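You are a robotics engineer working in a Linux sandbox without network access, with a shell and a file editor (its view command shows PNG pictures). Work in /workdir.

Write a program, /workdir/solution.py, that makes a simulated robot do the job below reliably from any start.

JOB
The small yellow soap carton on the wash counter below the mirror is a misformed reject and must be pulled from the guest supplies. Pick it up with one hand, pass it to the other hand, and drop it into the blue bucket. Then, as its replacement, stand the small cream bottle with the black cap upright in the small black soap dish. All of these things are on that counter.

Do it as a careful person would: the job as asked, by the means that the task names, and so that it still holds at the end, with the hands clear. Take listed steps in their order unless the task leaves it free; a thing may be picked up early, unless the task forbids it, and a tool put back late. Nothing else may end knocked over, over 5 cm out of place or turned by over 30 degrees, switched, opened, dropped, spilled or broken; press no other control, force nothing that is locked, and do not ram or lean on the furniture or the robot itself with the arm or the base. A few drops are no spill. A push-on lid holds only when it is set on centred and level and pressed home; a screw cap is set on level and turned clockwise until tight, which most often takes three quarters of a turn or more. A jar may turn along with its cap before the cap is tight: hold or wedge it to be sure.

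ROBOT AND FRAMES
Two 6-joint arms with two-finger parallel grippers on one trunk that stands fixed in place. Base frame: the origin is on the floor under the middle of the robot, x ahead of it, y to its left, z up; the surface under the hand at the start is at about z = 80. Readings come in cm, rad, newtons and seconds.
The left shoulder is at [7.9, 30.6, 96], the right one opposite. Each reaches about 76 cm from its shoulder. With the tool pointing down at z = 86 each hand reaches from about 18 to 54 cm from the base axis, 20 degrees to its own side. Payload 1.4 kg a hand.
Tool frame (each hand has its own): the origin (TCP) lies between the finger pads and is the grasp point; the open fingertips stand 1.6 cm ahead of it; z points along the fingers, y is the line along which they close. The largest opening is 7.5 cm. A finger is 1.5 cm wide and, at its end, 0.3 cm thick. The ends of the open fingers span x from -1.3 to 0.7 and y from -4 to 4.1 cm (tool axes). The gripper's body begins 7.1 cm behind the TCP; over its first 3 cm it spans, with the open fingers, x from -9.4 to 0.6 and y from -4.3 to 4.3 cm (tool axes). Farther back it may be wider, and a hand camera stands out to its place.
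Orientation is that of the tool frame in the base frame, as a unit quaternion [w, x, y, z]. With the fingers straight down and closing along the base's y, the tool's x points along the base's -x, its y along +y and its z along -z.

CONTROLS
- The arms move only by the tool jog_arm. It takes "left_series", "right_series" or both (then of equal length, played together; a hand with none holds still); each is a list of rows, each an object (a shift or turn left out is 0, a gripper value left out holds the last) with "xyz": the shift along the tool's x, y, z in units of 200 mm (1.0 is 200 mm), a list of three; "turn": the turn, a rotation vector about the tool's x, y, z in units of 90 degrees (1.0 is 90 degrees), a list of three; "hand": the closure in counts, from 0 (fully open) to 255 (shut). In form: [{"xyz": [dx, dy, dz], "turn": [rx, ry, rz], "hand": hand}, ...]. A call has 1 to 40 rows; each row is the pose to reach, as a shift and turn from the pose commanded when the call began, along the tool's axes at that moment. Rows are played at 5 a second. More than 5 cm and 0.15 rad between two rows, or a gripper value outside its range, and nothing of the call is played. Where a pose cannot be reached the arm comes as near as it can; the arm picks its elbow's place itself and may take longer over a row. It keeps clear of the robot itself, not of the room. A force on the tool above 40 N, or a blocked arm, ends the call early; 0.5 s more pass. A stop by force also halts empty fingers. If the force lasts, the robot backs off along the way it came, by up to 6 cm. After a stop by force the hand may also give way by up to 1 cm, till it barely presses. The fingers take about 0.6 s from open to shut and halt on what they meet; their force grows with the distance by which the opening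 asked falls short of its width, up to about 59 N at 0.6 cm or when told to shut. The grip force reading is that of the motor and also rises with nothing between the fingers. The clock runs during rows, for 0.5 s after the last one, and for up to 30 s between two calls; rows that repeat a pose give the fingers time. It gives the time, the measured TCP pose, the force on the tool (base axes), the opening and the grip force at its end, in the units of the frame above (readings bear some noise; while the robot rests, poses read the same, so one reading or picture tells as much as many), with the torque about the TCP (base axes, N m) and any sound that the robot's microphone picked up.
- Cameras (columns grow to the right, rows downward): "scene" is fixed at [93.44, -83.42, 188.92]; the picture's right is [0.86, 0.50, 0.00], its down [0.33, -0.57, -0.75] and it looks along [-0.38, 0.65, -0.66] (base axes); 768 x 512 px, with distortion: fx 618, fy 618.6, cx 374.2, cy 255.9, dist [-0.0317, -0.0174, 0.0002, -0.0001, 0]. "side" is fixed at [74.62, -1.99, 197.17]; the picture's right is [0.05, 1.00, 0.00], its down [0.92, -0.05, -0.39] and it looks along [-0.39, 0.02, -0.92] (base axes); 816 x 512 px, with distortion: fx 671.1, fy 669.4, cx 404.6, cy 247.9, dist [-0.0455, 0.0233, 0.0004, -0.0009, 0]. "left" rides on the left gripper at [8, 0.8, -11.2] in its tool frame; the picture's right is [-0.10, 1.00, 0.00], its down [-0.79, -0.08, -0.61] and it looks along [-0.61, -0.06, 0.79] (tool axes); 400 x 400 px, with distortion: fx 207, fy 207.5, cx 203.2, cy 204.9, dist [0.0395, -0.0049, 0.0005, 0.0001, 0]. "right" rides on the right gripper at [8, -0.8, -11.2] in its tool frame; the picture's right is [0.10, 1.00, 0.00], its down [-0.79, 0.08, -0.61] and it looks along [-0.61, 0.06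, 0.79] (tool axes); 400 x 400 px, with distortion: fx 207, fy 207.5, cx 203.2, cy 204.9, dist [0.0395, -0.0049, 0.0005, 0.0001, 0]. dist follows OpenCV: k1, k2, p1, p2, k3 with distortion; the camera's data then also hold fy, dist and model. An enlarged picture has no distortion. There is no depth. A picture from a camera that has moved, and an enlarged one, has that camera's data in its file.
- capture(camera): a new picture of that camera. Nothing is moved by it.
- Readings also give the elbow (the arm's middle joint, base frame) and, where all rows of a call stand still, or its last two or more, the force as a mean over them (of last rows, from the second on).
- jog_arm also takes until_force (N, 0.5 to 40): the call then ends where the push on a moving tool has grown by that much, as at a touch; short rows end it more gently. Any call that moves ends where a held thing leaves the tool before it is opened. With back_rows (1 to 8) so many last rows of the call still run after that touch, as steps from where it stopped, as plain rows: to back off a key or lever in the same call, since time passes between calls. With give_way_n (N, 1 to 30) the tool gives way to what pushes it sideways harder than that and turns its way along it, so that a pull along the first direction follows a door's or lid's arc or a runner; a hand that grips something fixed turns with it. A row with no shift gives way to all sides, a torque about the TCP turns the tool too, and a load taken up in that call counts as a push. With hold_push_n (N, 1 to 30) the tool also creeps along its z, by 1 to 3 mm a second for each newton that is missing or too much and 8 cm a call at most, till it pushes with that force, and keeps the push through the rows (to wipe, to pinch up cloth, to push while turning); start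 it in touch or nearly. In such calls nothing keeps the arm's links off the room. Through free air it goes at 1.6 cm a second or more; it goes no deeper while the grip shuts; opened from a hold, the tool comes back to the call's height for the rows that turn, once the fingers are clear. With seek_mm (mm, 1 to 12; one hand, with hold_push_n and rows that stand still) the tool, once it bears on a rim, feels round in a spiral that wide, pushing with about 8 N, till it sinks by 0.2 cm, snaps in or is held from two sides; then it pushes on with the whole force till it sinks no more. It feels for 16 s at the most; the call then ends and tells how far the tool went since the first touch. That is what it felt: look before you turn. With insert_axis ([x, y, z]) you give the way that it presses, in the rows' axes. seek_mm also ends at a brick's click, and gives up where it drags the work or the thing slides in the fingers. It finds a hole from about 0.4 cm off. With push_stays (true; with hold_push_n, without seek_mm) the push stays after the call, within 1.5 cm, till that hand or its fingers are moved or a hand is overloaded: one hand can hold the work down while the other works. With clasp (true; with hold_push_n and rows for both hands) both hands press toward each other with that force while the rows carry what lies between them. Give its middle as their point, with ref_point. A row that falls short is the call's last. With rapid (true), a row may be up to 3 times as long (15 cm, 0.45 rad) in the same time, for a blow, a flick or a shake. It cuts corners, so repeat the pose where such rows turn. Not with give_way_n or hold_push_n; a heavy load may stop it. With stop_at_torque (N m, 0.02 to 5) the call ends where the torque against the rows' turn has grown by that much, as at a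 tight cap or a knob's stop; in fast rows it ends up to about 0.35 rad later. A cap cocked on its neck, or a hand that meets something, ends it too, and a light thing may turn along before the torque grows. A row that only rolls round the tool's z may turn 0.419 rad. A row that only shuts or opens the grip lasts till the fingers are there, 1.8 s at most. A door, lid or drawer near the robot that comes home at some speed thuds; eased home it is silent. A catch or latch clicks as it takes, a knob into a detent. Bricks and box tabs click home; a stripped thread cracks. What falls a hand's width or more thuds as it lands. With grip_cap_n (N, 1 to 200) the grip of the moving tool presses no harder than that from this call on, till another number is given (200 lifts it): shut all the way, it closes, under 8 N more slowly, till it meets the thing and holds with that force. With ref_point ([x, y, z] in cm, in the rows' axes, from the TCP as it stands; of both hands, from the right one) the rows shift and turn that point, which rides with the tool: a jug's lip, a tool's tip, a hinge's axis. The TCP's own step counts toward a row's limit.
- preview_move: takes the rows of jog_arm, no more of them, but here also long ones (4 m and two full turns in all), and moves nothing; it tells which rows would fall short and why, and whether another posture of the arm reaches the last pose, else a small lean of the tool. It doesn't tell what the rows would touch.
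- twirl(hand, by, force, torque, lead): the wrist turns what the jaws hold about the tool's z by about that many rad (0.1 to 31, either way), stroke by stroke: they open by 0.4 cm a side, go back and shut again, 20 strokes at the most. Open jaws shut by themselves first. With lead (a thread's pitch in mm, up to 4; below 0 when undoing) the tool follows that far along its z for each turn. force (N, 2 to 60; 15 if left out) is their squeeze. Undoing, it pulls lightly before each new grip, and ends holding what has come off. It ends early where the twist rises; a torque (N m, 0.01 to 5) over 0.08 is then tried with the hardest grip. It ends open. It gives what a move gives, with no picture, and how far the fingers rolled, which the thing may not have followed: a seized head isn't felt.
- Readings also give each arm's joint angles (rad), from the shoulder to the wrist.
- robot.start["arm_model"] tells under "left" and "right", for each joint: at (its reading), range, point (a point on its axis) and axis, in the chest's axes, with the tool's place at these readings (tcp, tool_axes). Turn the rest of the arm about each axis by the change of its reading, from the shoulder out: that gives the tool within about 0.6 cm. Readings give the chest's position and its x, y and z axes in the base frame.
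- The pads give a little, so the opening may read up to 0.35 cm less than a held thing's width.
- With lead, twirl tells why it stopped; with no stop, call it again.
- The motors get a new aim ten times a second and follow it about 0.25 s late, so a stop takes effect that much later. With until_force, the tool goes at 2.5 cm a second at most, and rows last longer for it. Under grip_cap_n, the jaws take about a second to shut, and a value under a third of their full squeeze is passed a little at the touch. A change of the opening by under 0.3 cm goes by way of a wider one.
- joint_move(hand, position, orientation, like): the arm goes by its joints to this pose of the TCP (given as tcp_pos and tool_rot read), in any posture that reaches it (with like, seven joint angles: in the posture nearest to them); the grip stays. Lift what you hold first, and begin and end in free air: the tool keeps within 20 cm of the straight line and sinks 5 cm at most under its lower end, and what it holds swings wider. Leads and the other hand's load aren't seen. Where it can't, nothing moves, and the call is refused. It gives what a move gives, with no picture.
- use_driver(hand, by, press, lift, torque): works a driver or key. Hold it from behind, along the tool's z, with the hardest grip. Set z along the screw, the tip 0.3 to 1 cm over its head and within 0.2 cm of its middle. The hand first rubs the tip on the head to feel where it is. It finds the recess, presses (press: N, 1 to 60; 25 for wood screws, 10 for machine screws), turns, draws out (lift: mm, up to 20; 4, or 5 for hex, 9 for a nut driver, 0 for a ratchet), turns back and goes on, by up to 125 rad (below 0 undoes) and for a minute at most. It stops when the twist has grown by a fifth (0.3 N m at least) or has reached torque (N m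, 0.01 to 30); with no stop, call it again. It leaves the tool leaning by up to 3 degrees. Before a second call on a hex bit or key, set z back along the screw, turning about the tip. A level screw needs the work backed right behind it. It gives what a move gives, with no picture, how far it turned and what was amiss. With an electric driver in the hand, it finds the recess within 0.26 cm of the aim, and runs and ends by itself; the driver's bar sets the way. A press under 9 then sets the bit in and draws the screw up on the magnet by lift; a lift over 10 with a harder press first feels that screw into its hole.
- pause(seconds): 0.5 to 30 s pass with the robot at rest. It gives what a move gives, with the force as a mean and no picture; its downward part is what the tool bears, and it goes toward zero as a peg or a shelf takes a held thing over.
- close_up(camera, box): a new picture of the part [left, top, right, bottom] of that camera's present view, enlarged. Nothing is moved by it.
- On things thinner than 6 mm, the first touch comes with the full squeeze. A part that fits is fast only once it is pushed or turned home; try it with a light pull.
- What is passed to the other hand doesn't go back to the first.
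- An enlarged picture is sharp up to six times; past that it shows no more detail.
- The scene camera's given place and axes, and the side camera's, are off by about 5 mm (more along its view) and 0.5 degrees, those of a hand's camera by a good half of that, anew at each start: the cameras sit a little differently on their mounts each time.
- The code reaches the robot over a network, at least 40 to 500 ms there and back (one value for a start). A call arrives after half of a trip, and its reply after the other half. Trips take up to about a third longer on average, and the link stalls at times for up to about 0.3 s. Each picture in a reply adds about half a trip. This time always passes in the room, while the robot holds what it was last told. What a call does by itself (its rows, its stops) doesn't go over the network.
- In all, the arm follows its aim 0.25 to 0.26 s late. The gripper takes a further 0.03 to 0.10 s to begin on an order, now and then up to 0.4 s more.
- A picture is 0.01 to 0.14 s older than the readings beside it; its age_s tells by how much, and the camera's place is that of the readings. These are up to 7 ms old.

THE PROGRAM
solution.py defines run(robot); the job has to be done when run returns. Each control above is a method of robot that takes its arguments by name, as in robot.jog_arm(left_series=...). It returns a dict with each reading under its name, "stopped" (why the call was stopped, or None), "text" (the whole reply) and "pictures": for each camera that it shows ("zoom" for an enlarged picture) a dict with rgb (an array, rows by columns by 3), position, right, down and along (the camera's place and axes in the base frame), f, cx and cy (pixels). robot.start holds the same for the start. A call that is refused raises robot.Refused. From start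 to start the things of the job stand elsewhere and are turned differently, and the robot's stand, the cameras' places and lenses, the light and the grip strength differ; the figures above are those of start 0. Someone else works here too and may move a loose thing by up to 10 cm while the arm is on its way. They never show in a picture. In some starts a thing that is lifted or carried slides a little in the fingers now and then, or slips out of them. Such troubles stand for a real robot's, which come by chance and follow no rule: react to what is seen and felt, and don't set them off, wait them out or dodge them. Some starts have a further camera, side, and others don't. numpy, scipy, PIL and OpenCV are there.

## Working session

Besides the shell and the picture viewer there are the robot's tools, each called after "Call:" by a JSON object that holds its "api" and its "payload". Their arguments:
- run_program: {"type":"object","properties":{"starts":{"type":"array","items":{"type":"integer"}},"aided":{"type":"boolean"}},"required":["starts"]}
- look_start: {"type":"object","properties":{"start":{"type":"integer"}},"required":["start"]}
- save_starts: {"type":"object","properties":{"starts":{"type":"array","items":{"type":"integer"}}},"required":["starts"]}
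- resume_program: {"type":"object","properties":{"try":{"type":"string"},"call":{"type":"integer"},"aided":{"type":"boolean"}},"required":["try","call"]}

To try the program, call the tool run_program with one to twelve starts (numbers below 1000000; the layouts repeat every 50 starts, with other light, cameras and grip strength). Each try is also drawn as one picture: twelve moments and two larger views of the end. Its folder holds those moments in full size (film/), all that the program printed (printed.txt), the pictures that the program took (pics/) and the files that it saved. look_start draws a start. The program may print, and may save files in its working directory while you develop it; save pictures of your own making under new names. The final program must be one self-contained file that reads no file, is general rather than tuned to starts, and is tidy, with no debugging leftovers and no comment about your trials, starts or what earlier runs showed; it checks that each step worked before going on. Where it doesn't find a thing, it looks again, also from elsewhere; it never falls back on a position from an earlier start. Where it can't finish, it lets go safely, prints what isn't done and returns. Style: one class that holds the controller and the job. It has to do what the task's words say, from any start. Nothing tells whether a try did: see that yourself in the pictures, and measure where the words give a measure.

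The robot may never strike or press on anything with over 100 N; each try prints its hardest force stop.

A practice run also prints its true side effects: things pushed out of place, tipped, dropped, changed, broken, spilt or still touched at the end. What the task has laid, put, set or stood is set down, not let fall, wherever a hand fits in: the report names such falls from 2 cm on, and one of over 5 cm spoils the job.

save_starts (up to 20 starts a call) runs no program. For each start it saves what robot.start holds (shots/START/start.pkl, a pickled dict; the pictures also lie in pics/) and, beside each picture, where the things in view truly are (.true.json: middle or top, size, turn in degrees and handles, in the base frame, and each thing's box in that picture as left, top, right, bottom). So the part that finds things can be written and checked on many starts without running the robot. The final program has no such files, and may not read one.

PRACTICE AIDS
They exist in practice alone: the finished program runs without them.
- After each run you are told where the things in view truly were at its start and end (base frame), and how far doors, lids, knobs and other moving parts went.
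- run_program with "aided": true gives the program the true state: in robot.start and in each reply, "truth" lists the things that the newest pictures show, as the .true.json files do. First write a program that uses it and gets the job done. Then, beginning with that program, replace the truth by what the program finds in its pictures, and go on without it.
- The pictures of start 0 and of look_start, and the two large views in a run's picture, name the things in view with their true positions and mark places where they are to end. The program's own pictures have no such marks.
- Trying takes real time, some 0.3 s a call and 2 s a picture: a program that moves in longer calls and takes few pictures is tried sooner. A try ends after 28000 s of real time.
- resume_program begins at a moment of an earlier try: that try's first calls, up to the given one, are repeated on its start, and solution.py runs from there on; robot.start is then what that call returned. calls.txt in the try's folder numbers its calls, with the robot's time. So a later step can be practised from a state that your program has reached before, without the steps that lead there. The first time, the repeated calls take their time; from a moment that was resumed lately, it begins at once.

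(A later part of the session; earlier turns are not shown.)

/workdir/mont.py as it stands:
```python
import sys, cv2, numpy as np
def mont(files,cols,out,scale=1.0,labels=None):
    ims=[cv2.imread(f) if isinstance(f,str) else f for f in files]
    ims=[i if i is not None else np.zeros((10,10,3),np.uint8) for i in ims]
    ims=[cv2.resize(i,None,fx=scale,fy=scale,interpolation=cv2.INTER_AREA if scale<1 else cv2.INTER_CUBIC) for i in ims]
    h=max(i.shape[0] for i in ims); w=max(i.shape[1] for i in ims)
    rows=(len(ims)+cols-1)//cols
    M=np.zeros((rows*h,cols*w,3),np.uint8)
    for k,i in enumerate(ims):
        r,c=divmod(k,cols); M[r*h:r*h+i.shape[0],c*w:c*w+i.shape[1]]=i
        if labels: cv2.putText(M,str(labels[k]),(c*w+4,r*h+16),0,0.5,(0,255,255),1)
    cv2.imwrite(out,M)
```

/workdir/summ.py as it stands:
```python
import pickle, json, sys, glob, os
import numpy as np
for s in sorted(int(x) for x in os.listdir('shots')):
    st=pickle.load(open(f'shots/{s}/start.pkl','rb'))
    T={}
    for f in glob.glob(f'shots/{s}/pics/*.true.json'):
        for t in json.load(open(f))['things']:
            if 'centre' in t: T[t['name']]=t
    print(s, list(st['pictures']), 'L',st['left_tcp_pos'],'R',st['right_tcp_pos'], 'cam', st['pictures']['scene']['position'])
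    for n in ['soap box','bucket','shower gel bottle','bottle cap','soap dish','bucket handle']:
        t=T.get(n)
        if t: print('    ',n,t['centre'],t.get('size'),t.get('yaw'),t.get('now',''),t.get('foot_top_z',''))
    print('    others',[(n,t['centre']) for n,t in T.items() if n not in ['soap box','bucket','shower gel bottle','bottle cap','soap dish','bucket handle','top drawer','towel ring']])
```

View /workdir/v/m1.png

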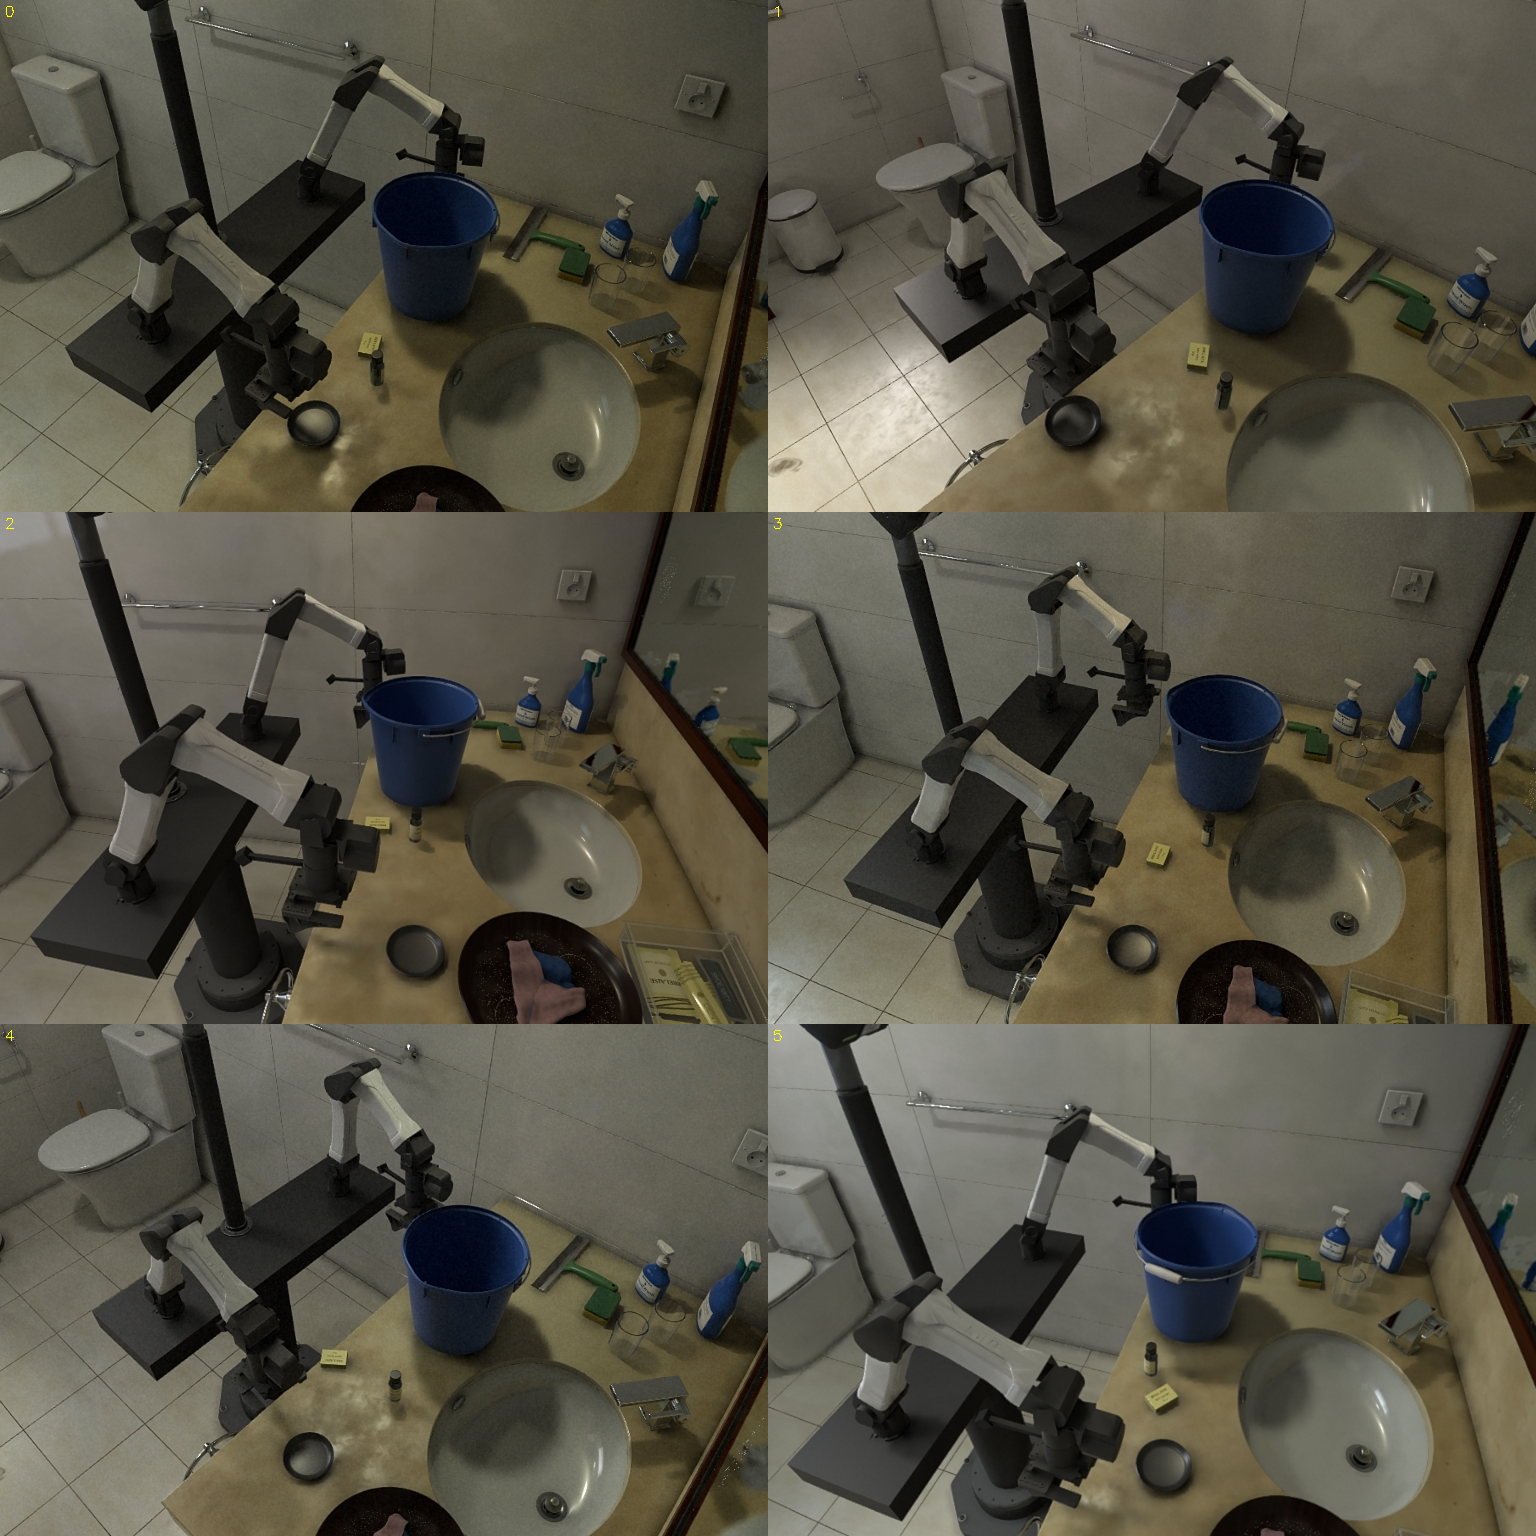

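View /workdir/v/m2.png

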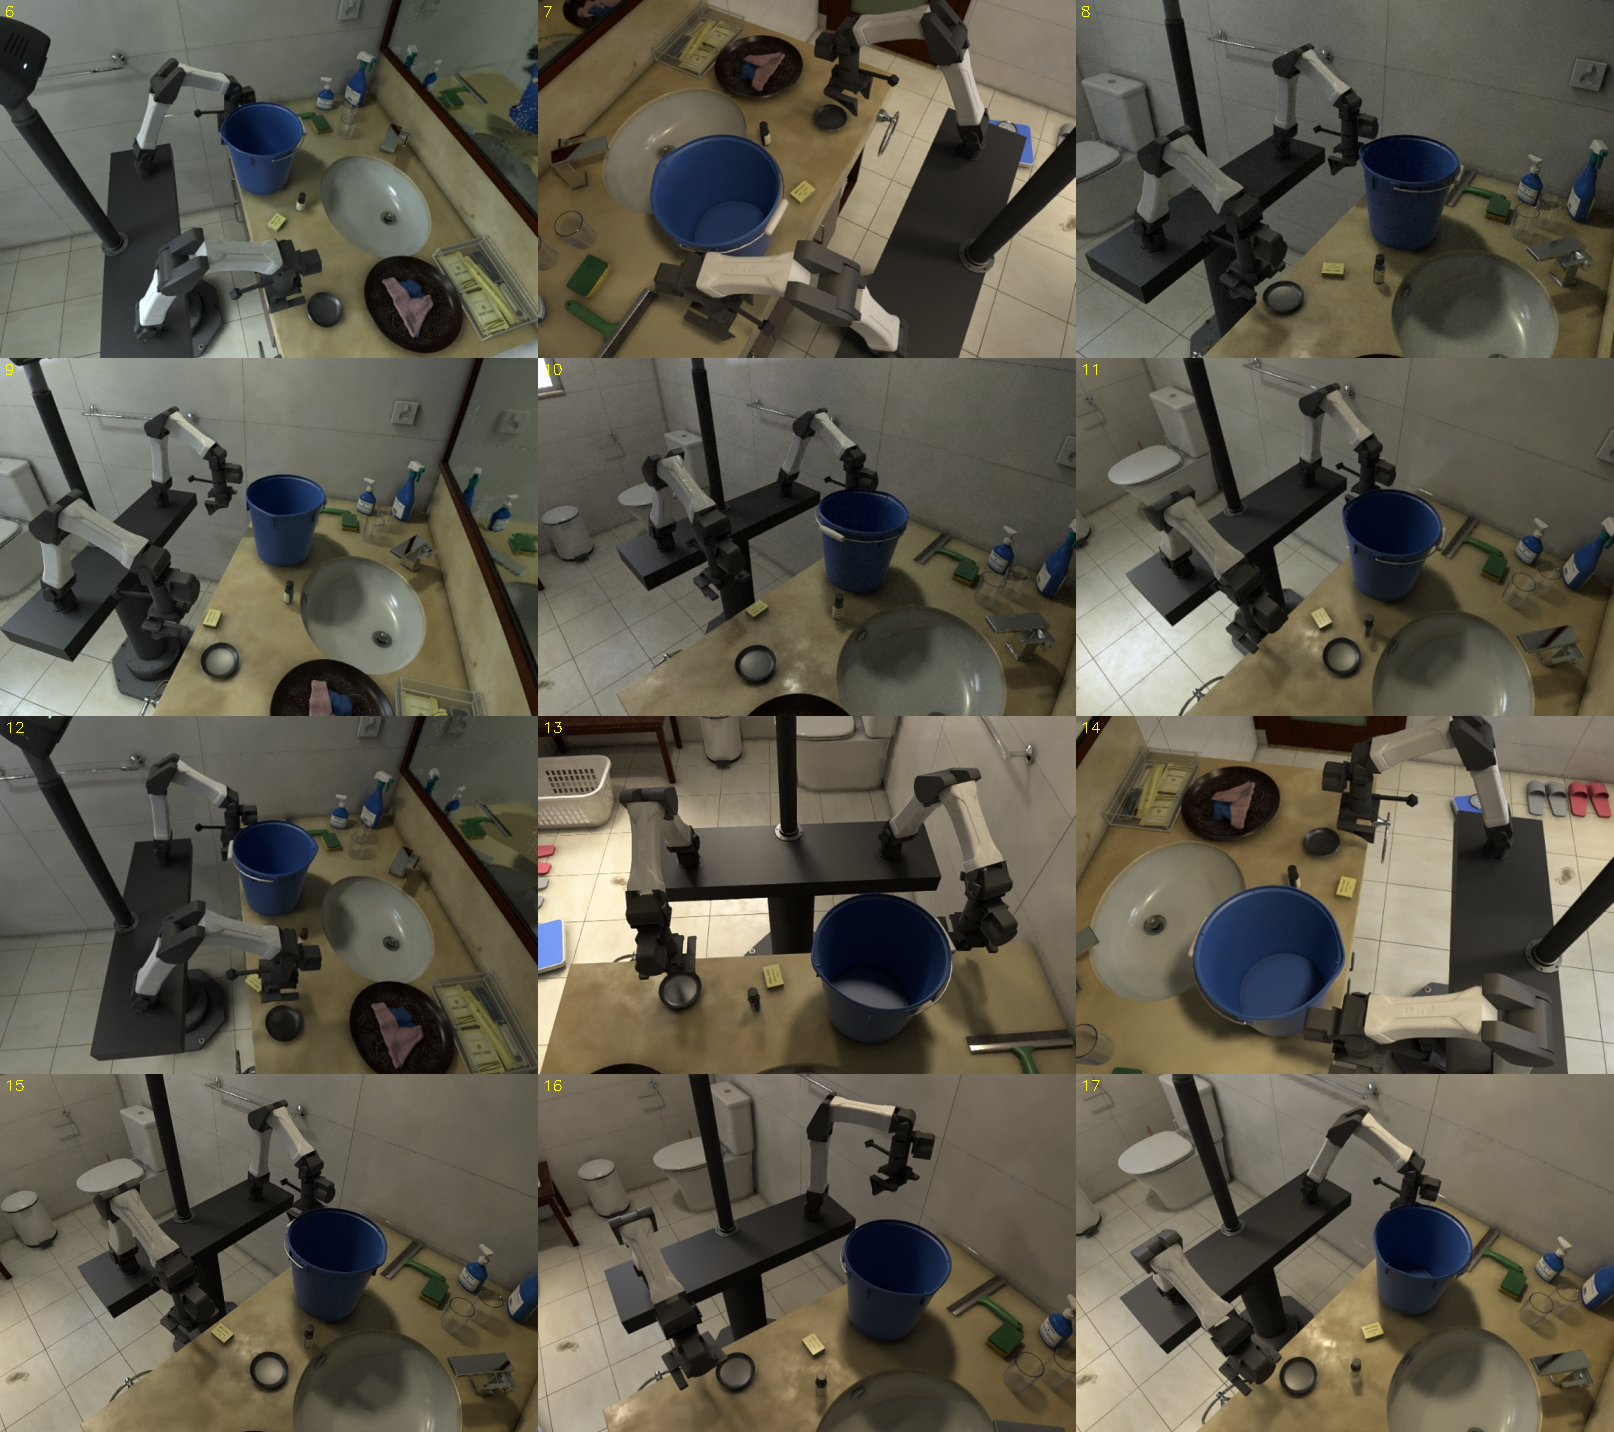

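```bash
cd /workdir; python3 -c "
from mont import *
import json
mont([f'shots/{s}/pics/000_side.png' for s in range(0,20)],4,'v/m1.png',0.5,list(range(20)))
ims=[];lab=[]
for s in range(20):
  for c in ['scene','side']:
    im=cv2.imread(f'shots/{s}/pics/000_{c}.png')
    T=[t for t in json.load(open(f'shots/{s}/pics/000_{c}.true.json'))['things'] if t['name']=='shower gel bottle' and 'box' in t]
    if not T: ims.append(np.zeros((64,48,3),np.uint8));lab.append(f'{s}{c[:2]}');continue
    b=T[0]['box'];x=(b[0]+b[2])//2;y=(b[1]+b[3])//2
    im=cv2.copyMakeBorder(im,40,40,40,40,0)
    ims.append(im[y+40-36:y+40+28,x+40-24:x+40+24]);lab.append(f'{s}{c[:2]}')
mont(ims,10,'v/m2.png',3.3,lab)
import pickle
for s in range(20):
  st=pickle.load(open(f'shots/{s}/start.pkl','rb')); print(s,st['pictures']['side']['position'],st['pictures']['side']['rgb'].shape,st['pictures']['side']['f'],st['pictures']['scene']['rgb'].shape,st['pictures']['scene']['f'],st['pictures']['right']['f'],st['pictures']['right']['rgb'].shape)
"
```

```text
0 [ 74.62  -1.99 197.17] (512, 816, 3) 671.1 (512, 768, 3) 618.0 207.0 (400, 400, 3)
1 [ 21.63   4.38 201.46] (512, 816, 3) 671.1 (512, 768, 3) 480.1 207.0 (400, 400, 3)
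2 [ 52.07   8.95 205.12] (512, 816, 3) 658.4 (512, 768, 3) 444.5 207.0 (400, 400, 3)
3 [ 59.72   4.19 202.62] (512, 816, 3) 671.1 (512, 768, 3) 592.5 207.0 (400, 400, 3)
4 [ 44.75  29.32 196.23] (512, 816, 3) 572.7 (512, 768, 3) 612.0 207.0 (400, 400, 3)
5 [ 14.1   -4.93 190.82] (512, 816, 3) 620.8 (512, 768, 3) 451.1 207.0 (400, 400, 3)
6 [ 45.83  35.46 200.59] (512, 816, 3) 671.1 (512, 768, 3) 468.8 207.0 (400, 400, 3)
7 [ 37.78 -10.43 200.28] (512, 816, 3) 544.7 (512, 768, 3) 594.3 207.0 (400, 400, 3)
8 [ 40.41   7.65 197.  ] (512, 816, 3) 671.1 (512, 768, 3) 655.5 207.0 (400, 400, 3)
9 [ 69.99  -5.25 200.11] (512, 816, 3) 654.0 (512, 768, 3) 439.5 207.0 (400, 400, 3)
10 [ 63.91 -24.43 200.23] (512, 816, 3) 484.1 (512, 768, 3) 459.3 207.0 (400, 400, 3)
11 [ 29.54   1.95 193.9 ] (512, 816, 3) 671.1 (512, 768, 3) 469.5 207.0 (400, 400, 3)
12 [ 66.31 -10.27 198.56] (512, 816, 3) 662.8 (512, 768, 3) 457.1 207.0 (400, 400, 3)
13 [ 11.11  19.09 195.97] (512, 816, 3) 671.1 (512, 768, 3) 644.5 207.0 (400, 400, 3)
14 [ 80.53   3.14 192.74] (512, 816, 3) 671.1 (512, 768, 3) 640.1 207.0 (400, 400, 3)
15 [ 16.17 -13.69 192.45] (512, 816, 3) 525.2 (512, 768, 3) 465.8 207.0 (400, 400, 3)
16 [ 45.67  -1.22 198.88] (512, 816, 3) 573.8 (512, 768, 3) 520.1 207.0 (400, 400, 3)
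17 [ 11.73 -14.26 224.92] (512, 816, 3) 671.1 (512, 768, 3) 488.9 207.0 (400, 400, 3)
18 [ 23.63  25.49 190.08] (512, 816, 3) 671.1 (512, 768, 3) 458.5 207.0 (400, 400, 3)
19 [ 38.72  -3.42 196.81] (512, 816, 3) 435.2 (512, 768, 3) 631.6 207.0 (400, 400, 3)
```

View /workdir/v/m1.png

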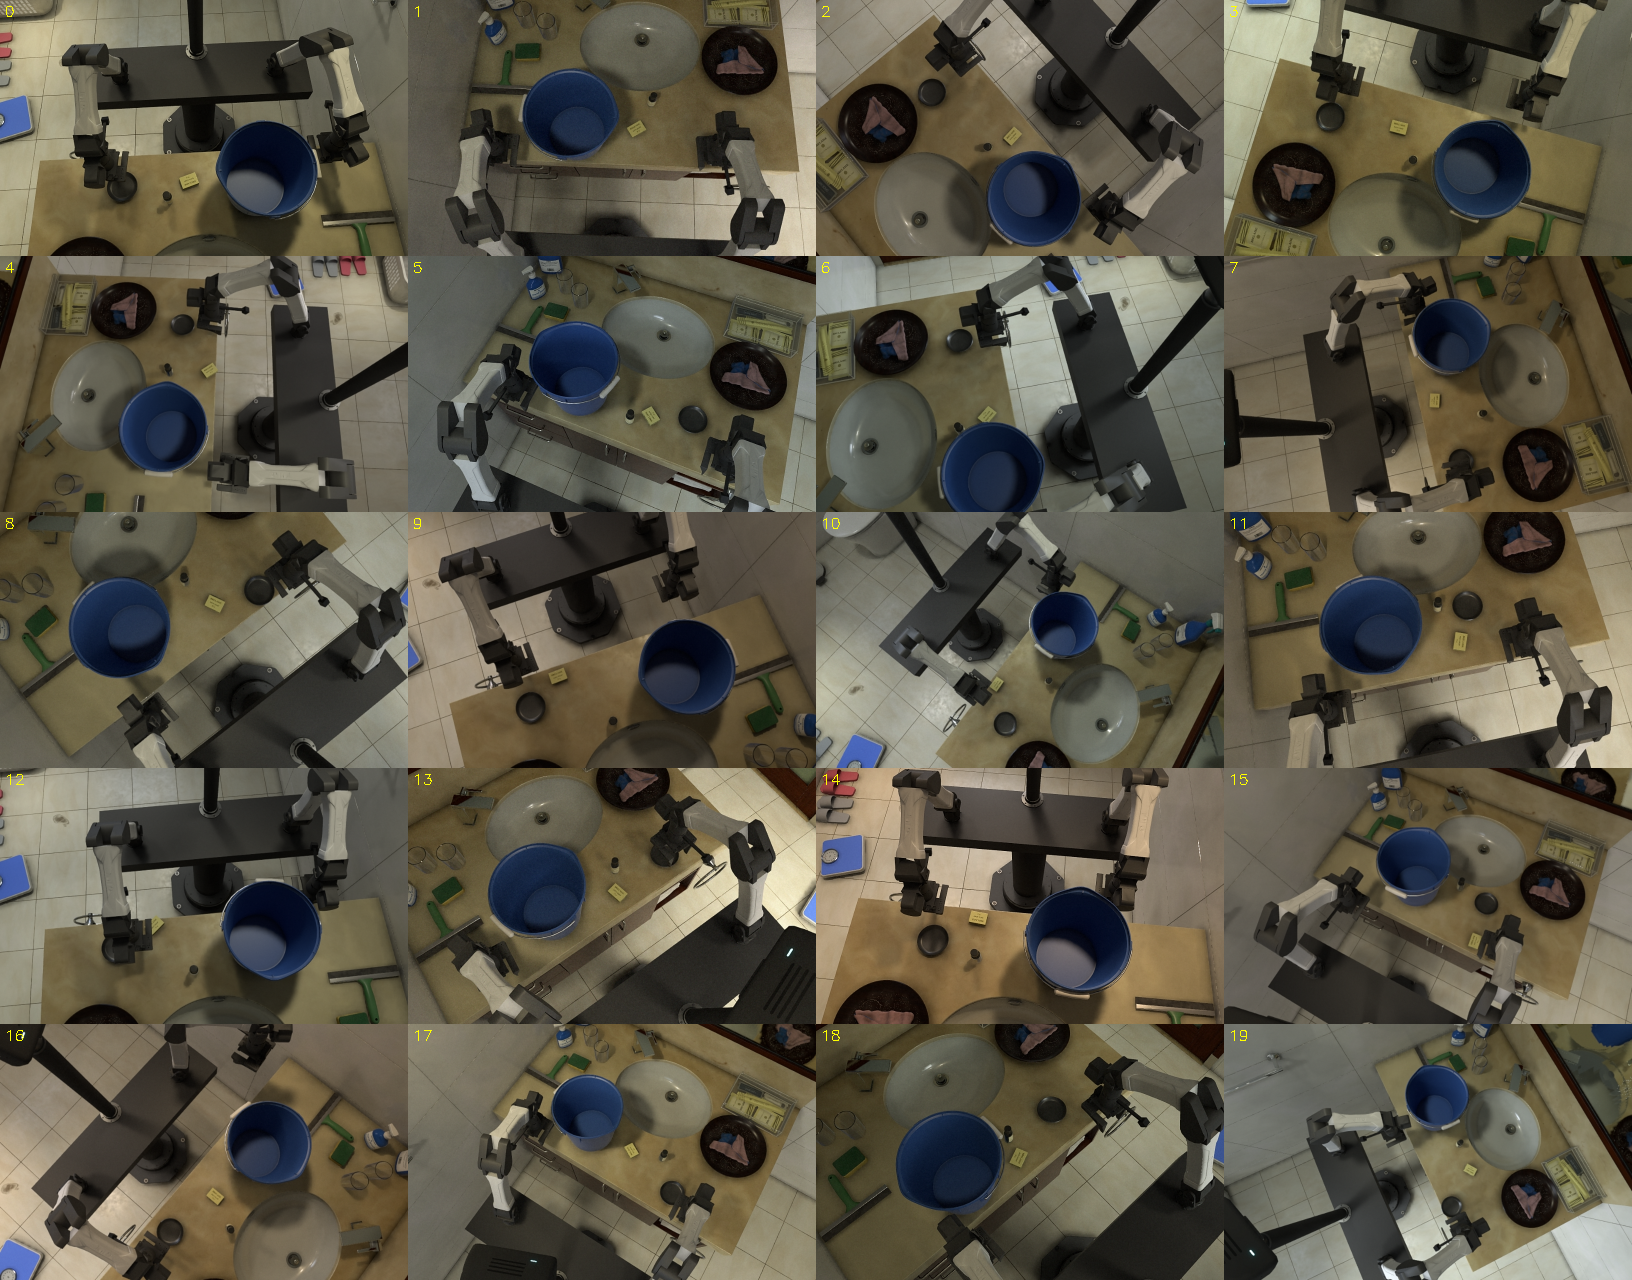

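View /workdir/v/m2.png

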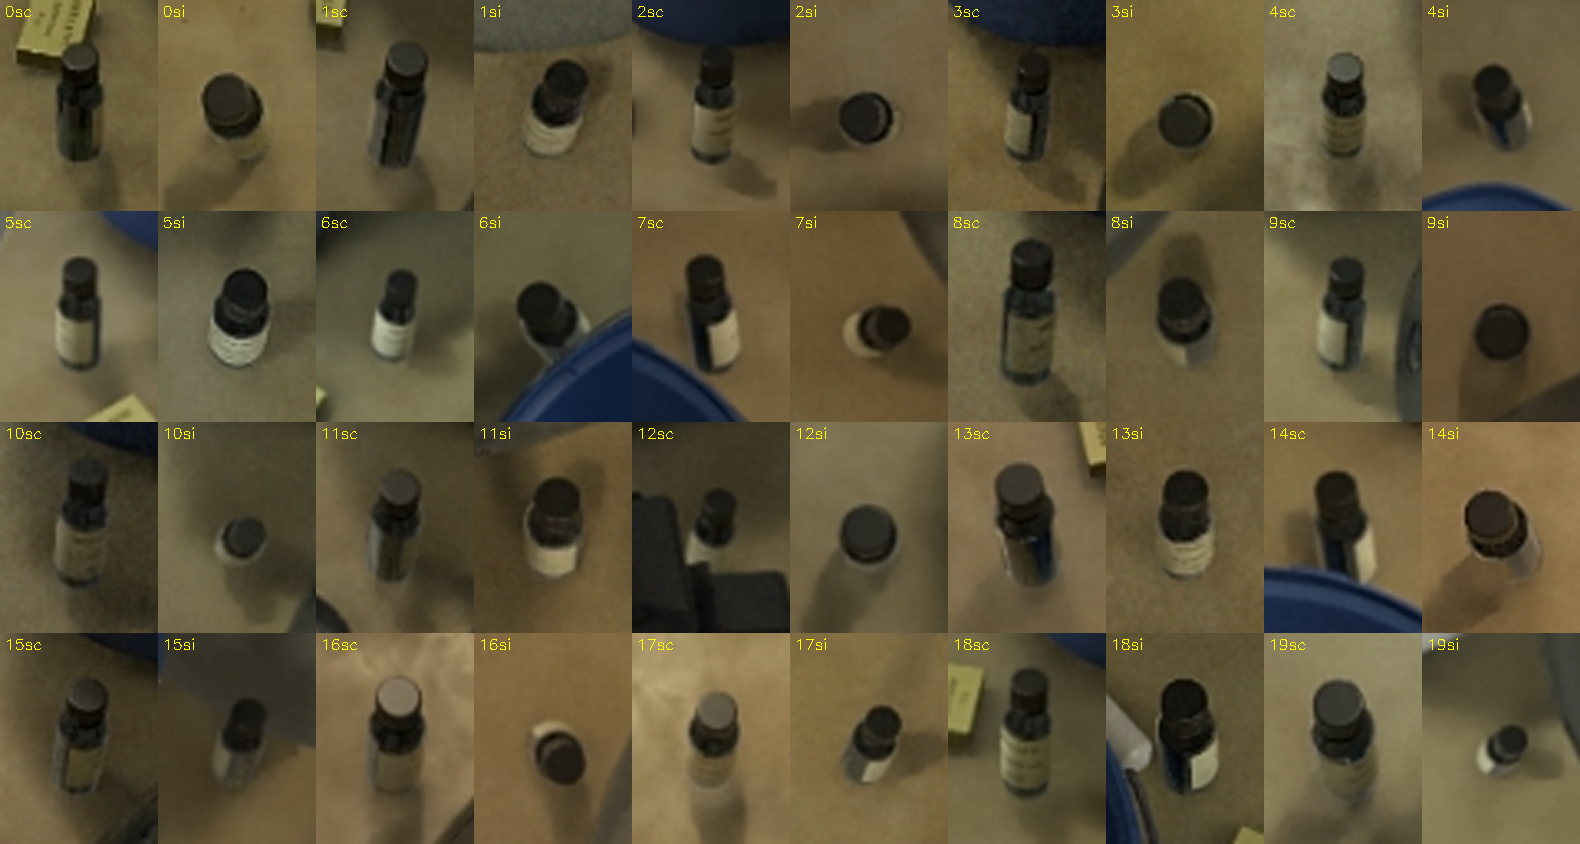

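```bash
cd /workdir
cat > solution.py <<'E'
import numpy as np, pickle
from scipy.spatial.transform import Rotation as Rot

def R_of(q): return Rot.from_quat([q[1],q[2],q[3],q[0]]).as_matrix()
def proj(pic,P):
    d=np.array(P)-pic['position']
    return pic['cx']+pic['f']*(d@pic['right'])/(d@pic['along']), pic['cy']+pic['f']*(d@pic['down'])/(d@pic['along'])
def run(robot):
    log=[]
    s=robot.start
    r=robot.jog_arm(right_series=[{"xyz":[0,0,-0.1*k]} for k in range(1,11)])
    print(r['text']); print(r.keys()); print(r['pictures'].keys())
    r=robot.preview_move(right_series=[{"xyz":[0,0,-0.1*k]} for k in range(1,3)])
    print(r)
    D=np.array([[-1,0,0],[0,1,0],[0,0,-1.]])
    poses=[([40,-25,108],D),([40,-25,108],Rot.from_euler('z',90,degrees=True).as_matrix()@D),
           ([50,-25,112],Rot.from_euler('y',-90,degrees=True).as_matrix()@D),
           ([50,-25,112],Rot.from_euler('x',90,degrees=True).as_matrix()@Rot.from_euler('y',-90,degrees=True).as_matrix()@D)]
    for i,(p,R) in enumerate(poses):
        q=Rot.from_matrix(R).as_quat()
        try:
            r=robot.joint_move(hand='right',position=p,orientation=[q[3],q[0],q[1],q[2]])
        except robot.Refused as e:
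            print('refused',e); continue
        print(r['text'])
        c=np.array(r['right_tcp_pos'])+R_of(r['right_tool_rot'])@np.array([-2,0,-11])
        for cam in ['scene','side']:
            u,v=proj(s['pictures'][cam],c)
            h=125
            z=robot.close_up(camera=cam,box=[int(u-h),int(v-h),int(u+h),int(v+h)])
            if i==0: print(z['text'],{k:(v if k!='rgb' else v.shape) for k,v in z['pictures']['zoom'].items()})
            log.append((r,z['pictures']['zoom']))
    z=robot.close_up(camera='right',box=[0,0,400,400])
    print(z['text'],{k:(v if k!='rgb' else v.shape) for k,v in z['pictures']['zoom'].items()})
    z=robot.capture(camera='right'); print(z['text'],z.keys())
    pickle.dump(log,open('log.pkl','wb'))
E
```

```text
(no output)
```

Call:
{"api": "run_program", "payload": {"starts": [3]}}

```text
start 3: the program crashed; ended at 4 s after 7 calls; force stops 0; side effects: none; picture: runs/002_start3/film.png
truly, at the start (base frame, cm): soap box middle [54.3, -8.9, 80.8], turned 91.0 degrees; bucket middle [60.6, 20.2, 93.2], turned 84.0 degrees; shower gel bottle middle [64.1, -0.6, 84.5], turned -107.0 degrees; soap dish top [57.2, -34.2, 80.5], turned -59.0 degrees; soap dish middle [57.2, -34.2, 80.8], turned -59.0 degrees; towel ring middle [36.0, -45.0, 67.0], turned to 0.0 degrees (shut 0.0, open 100.0); bottle cap middle [64.1, -0.6, 88.6], turned -107.0 degrees
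truly, at the end (base frame, cm): soap box middle [54.3, -8.9, 80.8], turned 91.0 degrees; bucket middle [60.6, 20.2, 93.2], turned 84.0 degrees; shower gel bottle middle [64.1, -0.6, 84.5], turned -107.0 degrees; soap dish top [57.2, -34.2, 80.5], turned -59.0 degrees; soap dish middle [57.2, -34.2, 80.8], turned -59.0 degrees; bottle cap middle [64.1, -0.6, 88.6], turned -107.0 degrees
truly, parts that move: towel ring turns from 0 (shut) to 100 (open) degrees: 0 at the start, 0 to 0 on the way, 0 at the end
0, 0.0], [0.0, 1.0, 0.0], [0.0, 0.0, 1.0]]
dict_keys(['stopped', 'text', 'time_s', 'left_tcp_pos', 'left_tool_rot', 'left_wrist_force', 'left_moment', 'left_gripper_width', 'left_finger_force', 'left_joint angles', 'left_elbow', 'right_tcp_pos', 'right_tool_rot', 'right_wrist_force', 'right_moment', 'right_gripper_width', 'right_finger_force', 'right_joint angles', 'right_elbow', 'right hand out of reach, approached as far as the arm can', "right joints allow a turn about the tool's z of", 'chest position', 'chest axes', 'pictures'])
dict_keys([])
{'stopped': None, 'text': 'right hand would fall short: row 1, 2 (row 1: joint 4 at its end (1 is at the shoulder); short by 1.9 cm and 0.0 rad; no clear posture reaches the last pose from here; it does with the tool turned by [0.192, -0.192, 0.0] rad about the base axes)', 'right hand would fall short': 'row 1, 2 (row 1: joint 4 at its end (1 is at the shoulder); short by 1.9 cm and 0.0 rad; no clear posture reaches the last pose from here; it does with the tool turned by [0.192, -0.192, 0.0] rad about the base axes)', 'pictures': {}}
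refused it found no way there; nothing moved
refused it found no way there; nothing moved
time_s: 4.0
left_tcp_pos: [30.22, 30.26, 89.17]
left_tool_rot: [-0.007, -0.001, 1.0, 0.004]
left_wrist_force: [-0.4, 0.5, -0.6]
left_moment: [0.0, 0.01, 0.0]
left_gripper_width: 7.52
left_finger_force: 0.0
left_joint angles: [-0.005, 0.131, 0.0, 2.047, 0.977, 1.578, -0.005]
left_elbow: [11.4, 30.01, 122.21]
right_tcp_pos: [50.28, -25.02, 111.89]
right_tool_rot: [0.704, 0.002, 0.71, 0.0]
right_wrist_force: [4.4, -1.1, 1.7]
right_moment: [0.01, 0.07, 0.06]
right_gripper_width: 7.52
right_finger_force: 0.0
right_joint angles: [0.178, -0.227, 0.0, 2.246, -0.438, 1.749, 0.005]
right_elbow: [2.1, -30.69, 121.69]
chest position: [0.0, 0.02, 95.99]
chest axes: [[1.0, 0.0, 0.0], [0.0, 1.0, 0.0], [0.0, 0.0, 1.0]]
Traceback (most recent call last):
  File "solution.py", line 30, in run
    z=robot.close_up(camera=cam,box=[int(u-h),int(v-h),int(u+h),int(v+h)])
Refused: -24 is not a number from 0 to 512
```

```bash
cd /workdir; head -c 1500 runs/002_start3/printed.txt; cat runs/002_start3/calls.txt; ls runs/002_start3; cat > kin.py <<'E'
import numpy as np, pickle
from scipy.spatial.transform import Rotation as Rot
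J=[0,1,3,4,5,6]
def rot(axis,a):
    x,y,z=axis; c,s=np.cos(a),np.sin(a); C=1-c
    return np.array([[c+x*x*C,x*y*C-z*s,x*z*C+y*s],[y*x*C+z*s,c+y*y*C,y*z*C-x*s],[z*x*C-y*s,z*y*C+x*s,c+z*z*C]])
class Arm:
    def __init__(s,start,side):
        m=start['arm_model'][side]; c=np.array(start['chest position']); A=np.array(start['chest axes']).T
        s.at=np.array(m['at'])[J]; s.lim=np.array(m['range'])[J]
        s.pt=np.array(m['point'])[J]@A.T+c; ax=np.array(m['axis'])[J]@A.T; s.ax=ax/np.linalg.norm(ax,axis=1)[:,None]
        s.p0=A@np.array(m['tcp'])+c; s.R0=Rot.from_matrix(A@np.array(m['tool_axes']).T).as_matrix()
    def fk(s,q):
        R=np.eye(3);t=np.zeros(3);P=[];A=[]
        for i in range(6):
            P.append(R@s.pt[i]+t);A.append(R@s.ax[i])
            Ri=rot(s.ax[i],q[i]-s.at[i]); t=t+R@(s.pt[i]-Ri@s.pt[i]); R=R@Ri
        return R@s.p0+t,R@s.R0,np.array(P),np.array(A)
    def ik(s,p,R,q0=None,margin=0.0):
        q=np.array(s.at if q0 is None else q0,float)
        for it in range(60):
            pp,RR,P,A=s.fk(q)
            e=np.r_[p-pp,20*Rot.from_matrix(R@RR.T).as_rotvec()]
            if np.linalg.norm(e)<0.02: return q
            Jm=np.r_[np.cross(A,pp-P).T,20*A.T]
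            dq=np.linalg.solve(Jm.T@Jm+0.5*np.eye(6),Jm.T@e)
            dq*=min(1,0.4/np.abs(dq).max())
            q=np.clip(q+dq,s.lim[:,0]+margin,s.lim[:,1]-margin)
        return None
D=np.array([[-1,0,0],[0,1,0],[0,0,-1.]])
def Rz(d): return rot([0,0,1],np.radians(d))
def Ry(d): return rot([0,1,0],np.radians(d))
def Rx(d): return rot([1,0,0],np.radians(d))
E
python3 -c "
from kin import *
np.set_printoptions(precision=2,suppress=True,linewidth=200)
st=pickle.load(open('shots/3/start.pkl','rb'))
a=Arm(st,'right')
print(a.fk([0.178, -0.227, 2.246, -0.438, 1.749, 0.005]))
p,R,P,A=a.fk(a.at); print((P-p)@R, A@R)
b=Arm(st,'left');p,R,P,A=b.fk(b.at); print((P-p)@R, A@R)
for pitch in [-20,0,15,30,45,60,90]:
    print('pitch from down',pitch)
    for z in [82,88,95,102,110,118,125]:
        ok=[r for r in range(10,85,2) if a.ik(np.array([6+r,-30,z]),Ry(-pitch)@D) is not None]
        print('  z',z,(min(ok),max(ok)) if ok else None,end='')
    print()
"
```

```text
time_s: 2.0
left_tcp_pos: [30.22, 30.26, 89.17]
left_tool_rot: [-0.007, -0.001, 1.0, 0.004]
left_wrist_force: [0.9, 0.3, 0.3]
left_moment: [0.01, 0.02, 0.03]
left_gripper_width: 7.52
left_finger_force: 0.0
left_joint angles: [-0.005, 0.131, 0.0, 2.047, 0.977, 1.578, -0.005]
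left_elbow: [11.4, 30.01, 122.21]
right_tcp_pos: [39.58, -29.95, 101.05]
right_tool_rot: [0.004, -0.003, 1.0, 0.001]
right_wrist_force: [-6.5, 1.3, -4.3]
right_moment: [-0.05, -0.07, -0.01]
right_gripper_width: 7.52
right_finger_force: 0.1
right_joint angles: [0.002, 0.436, 0.0, 1.169, 1.531, 1.569, -0.007]
right_elbow: [19.12, -29.99, 119.89]
right hand out of reach, approached as far as the arm can: row 7 (row 7: joint 4 at its end (1 is at the shoulder); short by 1.2 cm and 0.0 rad)
right joints allow a turn about the tool's z of: [2.094, -2.094]
chest position: [0.0, 0.02, 95.99]
chest axes: [[1.0, 0.0, 0.0], [0.0, 1.0, 0.0], [0.0, 0.0, 1.0]]
dict_keys(['stopped', 'text', 'time_s', 'left_tcp_pos', 'left_tool_rot', 'left_wrist_force', 'left_moment', 'left_gripper_width', 'left_finger_force', 'left_joint angles', 'left_elbow', 'right_tcp_pos', 'right_tool_rot', 'right_wrist_force', 'right_moment', 'right_gripper_width', 'right_finger_force', 'right_joint angles', 'right_elbow', 'right hand out of reach, approached as far as the arm can', "right joints allow a turn about the tool's z of", 'chest position', 'chest axes', 'pictures'])
dict_keys([])
{'stopped': None, 'text': 'right hand would fall short: row1 2.0 s jog_arm
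2 2.1 s preview_move
3 4.0 s joint_move
4 4.1 s close_up
calls.txt
film
film.png
pics
printed.txt
solution.py
(array([ 50.28, -24.99, 111.86]), array([[-0.01,  0.  ,  1.  ],
       [ 0.  ,  1.  , -0.  ],
       [-1.  ,  0.  , -0.01]]), array([[  6.  , -29.98,  91.9 ],
       [  7.97, -29.62,  95.99],
       [  2.12, -30.68, 121.71],
       [ 26.41, -26.31, 116.5 ],
       [ 33.73, -24.99, 120.38],
       [ 37.22, -25.  , 116.4 ]]), array([[ 0.  ,  0.  ,  1.  ],
       [-0.18,  0.98,  0.  ],
       [-0.18,  0.98,  0.  ],
       [-0.18,  0.98, -0.  ],
       [-0.01, -0.  , -1.  ],
       [ 1.  , -0.  , -0.01]]))
[[ 33.76   0.2   -3.57]
 [ 31.75   0.2   -7.66]
 [ 19.79   0.15 -31.19]
 [ -4.39   0.01 -24.03]
 [ -8.35  -0.02 -16.63]
 [ -4.4   -0.   -13.1 ]] [[-0.    0.   -1.  ]
 [-0.01  1.    0.  ]
 [-0.01  1.    0.  ]
 [-0.01  1.    0.  ]
 [ 1.    0.01  0.  ]
 [-0.   -0.    1.  ]]
[[ 24.26  -0.22  -2.4 ]
 [ 22.32  -0.18  -6.52]
 [ 19.27   0.   -32.74]
 [ -4.4    0.05 -24.03]
 [ -8.35   0.02 -16.62]
 [ -4.4    0.   -13.1 ]] [[-0.01 -0.01  1.  ]
 [ 0.    1.    0.01]
 [ 0.    1.    0.01]
 [ 0.    1.    0.01]
 [-1.    0.    0.  ]
 [ 0.    0.   -1.  ]]
pitch from down -20
  z 82 (10, 38)  z 88 (10, 34)  z 95 (10, 26)  z 102 None  z 110 None  z 118 None  z 125 None
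pitch from down 0
  z 82 (10, 48)  z 88 (10, 46)  z 95 (10, 40)  z 102 (14, 30)  z 110 None  z 118 None  z 125 None
pitch from down 15
  z 82 (10, 54)  z 88 (10, 52)  z 95 (10, 50)  z 102 (10, 44)  z 110 None  z 118 None  z 125 None
pitch from down 30
  z 82 (10, 60)  z 88 (10, 58)  z 95 (10, 56)  z 102 (10, 52)  z 110 (14, 46)  z 118 None  z 125 None
pitch from down 45
  z 82 (22, 66)  z 88 (14, 66)  z 95 (10, 62)  z 102 (10, 60)  z 110 (10, 54)  z 118 (14, 44)  z 125 None
pitch from down 60
  z 82 (30, 72)  z 88 (24, 70)  z 95 (16, 70)  z 102 (10, 66)  z 110 (10, 62)  z 118 (10, 54)  z 125 (14, 46)
pitch from down 90
  z 82 (56, 76)  z 88 (50, 76)  z 95 (34, 76)  z 102 (24, 76)  z 110 (18, 74)  z 118 (10, 70)  z 125 (10, 64)
```

```bash
cd /workdir; cat > solution.py <<'E'
import numpy as np, pickle
from scipy.spatial.transform import Rotation as Rot

def R_of(q): return Rot.from_quat([q[1],q[2],q[3],q[0]]).as_matrix()
def proj(pic,P):
    d=np.array(P)-pic['position']
    return pic['cx']+pic['f']*(d@pic['right'])/(d@pic['along']), pic['cy']+pic['f']*(d@pic['down'])/(d@pic['along'])
def E(a,d): return Rot.from_euler(a,d,degrees=True).as_matrix()
def run(robot):
    log=[]
    s=robot.start
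    D=np.array([[-1,0,0],[0,1,0],[0,0,-1.]])
    H=E('y',-90)@D
    r=robot.jog_arm(right_series=[{"xyz":[0,0,-0.1*k]} for k in range(1,5)])
    poses=[([66,-12,104],E('z',17)@H,0),([66,-12,104],E('z',17)@E('x',90)@H,0),([66,-12,104],E('z',17)@E('x',-90)@H,0),([66,-12,104],E('z',17)@E('x',-90)@H,255),
      ([66,-12,104],E('z',17)@E('x',-45)@H,255),([66,-12,104],E('z',17)@H,255),([66,-12,104],E('z',17)@E('x',45)@H,0),([45,-10,104],E('z',90)@H,0)]
    for i,(p,R,g) in enumerate(poses):
        q=Rot.from_matrix(R).as_quat()
        try:
            r=robot.joint_move(hand='right',position=p,orientation=[q[3],q[0],q[1],q[2]])
        except robot.Refused as e:
            print('refused',e); continue
        r=robot.jog_arm(right_series=[{"hand":g}]*3)
        print(i,r['right_tcp_pos'],r['right_tool_rot'],r['right_gripper_width'],r['right_finger_force'])
        c=np.array(r['right_tcp_pos'])+R_of(r['right_tool_rot'])@np.array([-2,0,-12])
        zs={}
        for cam in ['scene','side']:
            u,v=proj(s['pictures'][cam],c)
            h=125
            Hh,W=s['pictures'][cam]['rgb'].shape[:2]
            u=np.clip(u,h,W-h);v=np.clip(v,h,Hh-h)
            z=robot.close_up(camera=cam,box=[int(u-h),int(v-h),int(u+h),int(v+h)])
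            if i==0: print(z['text'],{k:(v if k!='rgb' else v.shape) for k,v in z['pictures']['zoom'].items()})
            zs[cam]=z['pictures']['zoom']
        z=robot.close_up(camera='right',box=[0,0,400,400])
        zs['right']=z['pictures']['zoom']
        if i==0: print(z['text'],{k:(v if k!='rgb' else v.shape) for k,v in z['pictures']['zoom'].items()})
        log.append((r,zs))
    z=robot.capture(camera='right'); print(z['text'],z.keys())
    pickle.dump(log,open('log.pkl','wb'))
E
```

```text
(no output)
```

Call:
{"api": "run_program", "payload": {"starts": [3]}}

```text
start 3: the program ran to its end; ended at 28 s after 42 calls; force stops 0; side effects: none; picture: runs/003_start3/film.png
truly, at the start (base frame, cm): soap box middle [54.3, -8.9, 80.8], turned 91.0 degrees; bucket middle [60.6, 20.2, 93.2], turned 84.0 degrees; shower gel bottle middle [64.1, -0.6, 84.5], turned -107.0 degrees; soap dish top [57.2, -34.2, 80.5], turned -59.0 degrees; soap dish middle [57.2, -34.2, 80.8], turned -59.0 degrees; towel ring middle [36.0, -45.0, 67.0], turned to 0.0 degrees (shut 0.0, open 100.0); bottle cap middle [64.1, -0.6, 88.6], turned -107.0 degrees
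truly, at the end (base frame, cm): soap box middle [54.3, -8.9, 80.8], turned 91.0 degrees; bucket middle [60.6, 20.2, 93.2], turned 84.0 degrees; shower gel bottle middle [64.1, -0.6, 84.5], turned -107.0 degrees; soap dish top [57.2, -34.2, 80.5], turned -59.0 degrees; bottle cap middle [64.1, -0.6, 88.6], turned -107.0 degrees; soap dish middle [57.2, -34.2, 80.8], turned -59.0 degrees; bucket handle middle [73.8, 18.9, 103.8], turned to 93.0 degrees (shut 93.0, open -93.0)
truly, parts that move: towel ring turns from 0 (shut) to 100 (open) degrees: 0 at the start, 0 to 0 on the way, 0 at the end; bucket handle turns from 93 (shut) to -93 (open) degrees: 93 at the start, 93 to 93 on the way, 93 at the end
0 [66.0, -12.08, 104.81] [0.703, -0.103, 0.696, 0.106] 7.52 0.1
2.04 times; it has an f, cx and cy of its own {'position': array([ 82.33, -95.88, 191.49]), 'right': array([0.9396, 0.3424, 0.    ]), 'down': array([ 0.2322, -0.6371, -0.735 ]), 'along': array([-0.2516,  0.6906, -0.6781]), 'f': 1210.6, 'cx': 371.9, 'cy': 208.5, 'age_s': 0.071, 'rgb': (512, 768, 3)}
2.02 times; it has an f, cx and cy of its own {'position': array([ 59.72,   4.19, 202.62]), 'right': array([-0.2675,  0.9636,  0.    ]), 'down': array([ 0.9602,  0.2665, -0.0838]), 'along': array([-0.0807, -0.0224, -0.9965]), 'f': 1356.4, 'cx': 659.4, 'cy': 287.6, 'age_s': 0.081, 'rgb': (510, 816, 3)}
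1.03 times; it has an f, cx and cy of its own {'position': array([ 55.43, -15.97,  96.66]), 'right': array([-0.2872,  0.9532, -0.0939]), 'down': array([-0.6142, -0.1082,  0.7817]), 'along': array([0.735 , 0.2821, 0.6166]), 'f': 213.5, 'cx': 203.0, 'cy': 204.3, 'age_s': 0.045, 'rgb': (400, 400, 3)}
1 [65.95, -11.88, 104.9] [0.425, 0.418, 0.567, 0.569] 7.52 0.2
2 [66.08, -12.14, 104.71] [0.574, -0.564, 0.42, -0.421] 7.52 0.0
3 [66.07, -12.11, 104.69] [0.573, -0.565, 0.418, -0.421] 0.0 38.3
4 [65.93, -11.82, 102.69] [0.678, -0.37, 0.612, -0.172] 0.0 38.6
5 [65.95, -11.87, 102.74] [0.693, -0.108, 0.705, 0.103] 0.0 38.4
6 [65.96, -11.9, 104.51] [0.609, 0.17, 0.684, 0.364] 7.52 0.0
7 [45.17, -9.81, 103.81] [0.499, -0.497, 0.502, 0.502] 7.52 0.0
taken dict_keys(['stopped', 'text', 'taken', 'pictures'])
```

```bash
cd /workdir; cat > ov.py <<'E'
from mont import *
from kin import *
def R_of(q): return Rot.from_quat([q[1],q[2],q[3],q[0]]).as_matrix()
def proj(pic,P):
    d=np.atleast_2d(P)-pic['position']
    return np.c_[pic['cx']+pic['f']*(d@pic['right'])/(d@pic['along']), pic['cy']+pic['f']*(d@pic['down'])/(d@pic['along'])]
def bright(rgb,g=0.55): return (255*(rgb[:,:,::-1]/255.)**g).astype(np.uint8).copy()
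if __name__=='__main__':
    log=pickle.load(open('runs/003_start3/log.pkl','rb'))
    ims=[]
    for i in [0,1,2,3]:
        r,zs=log[i]; pic=zs['side']; im=cv2.resize(bright(pic['rgb']),None,fx=2,fy=2,interpolation=cv2.INTER_CUBIC)
        p=np.array(r['right_tcp_pos']);R=R_of(r['right_tool_rot'])
        for a in range(-12,13,4):
            for z in range(-28,5,4):
                P=p+R@(np.array([-4.4,a,z]) if i==0 else np.array([a,0,z]))
                u=proj(pic,P)[0]*2+0.5
                cv2.circle(im,(int(u[0]),int(u[1])),3 if a or z else 6,(0,0,255) if a==0 or z==0 else (0,255,255),-1)
        c=proj(pic,p+R@np.array([-2,0,-12]))[0]*2
        im=cv2.copyMakeBorder(im,400,400,400,400,0)
        ims.append(im[int(c[1]):int(c[1])+860,int(c[0]):int(c[0])+800])
    mont(ims,2,'v/m1.png',1.0,[0,1,2,3])
    mont([bright(l[1]['scene']['rgb'])[:,100:668] for l in log],3,'v/m2.png',1.0,list(range(8)))
    mont([bright(l[1]['right']['rgb']) for l in log],4,'v/m3.png',1.0,list(range(8)))
E
python3 ov.py
```

```text
(no output)
```

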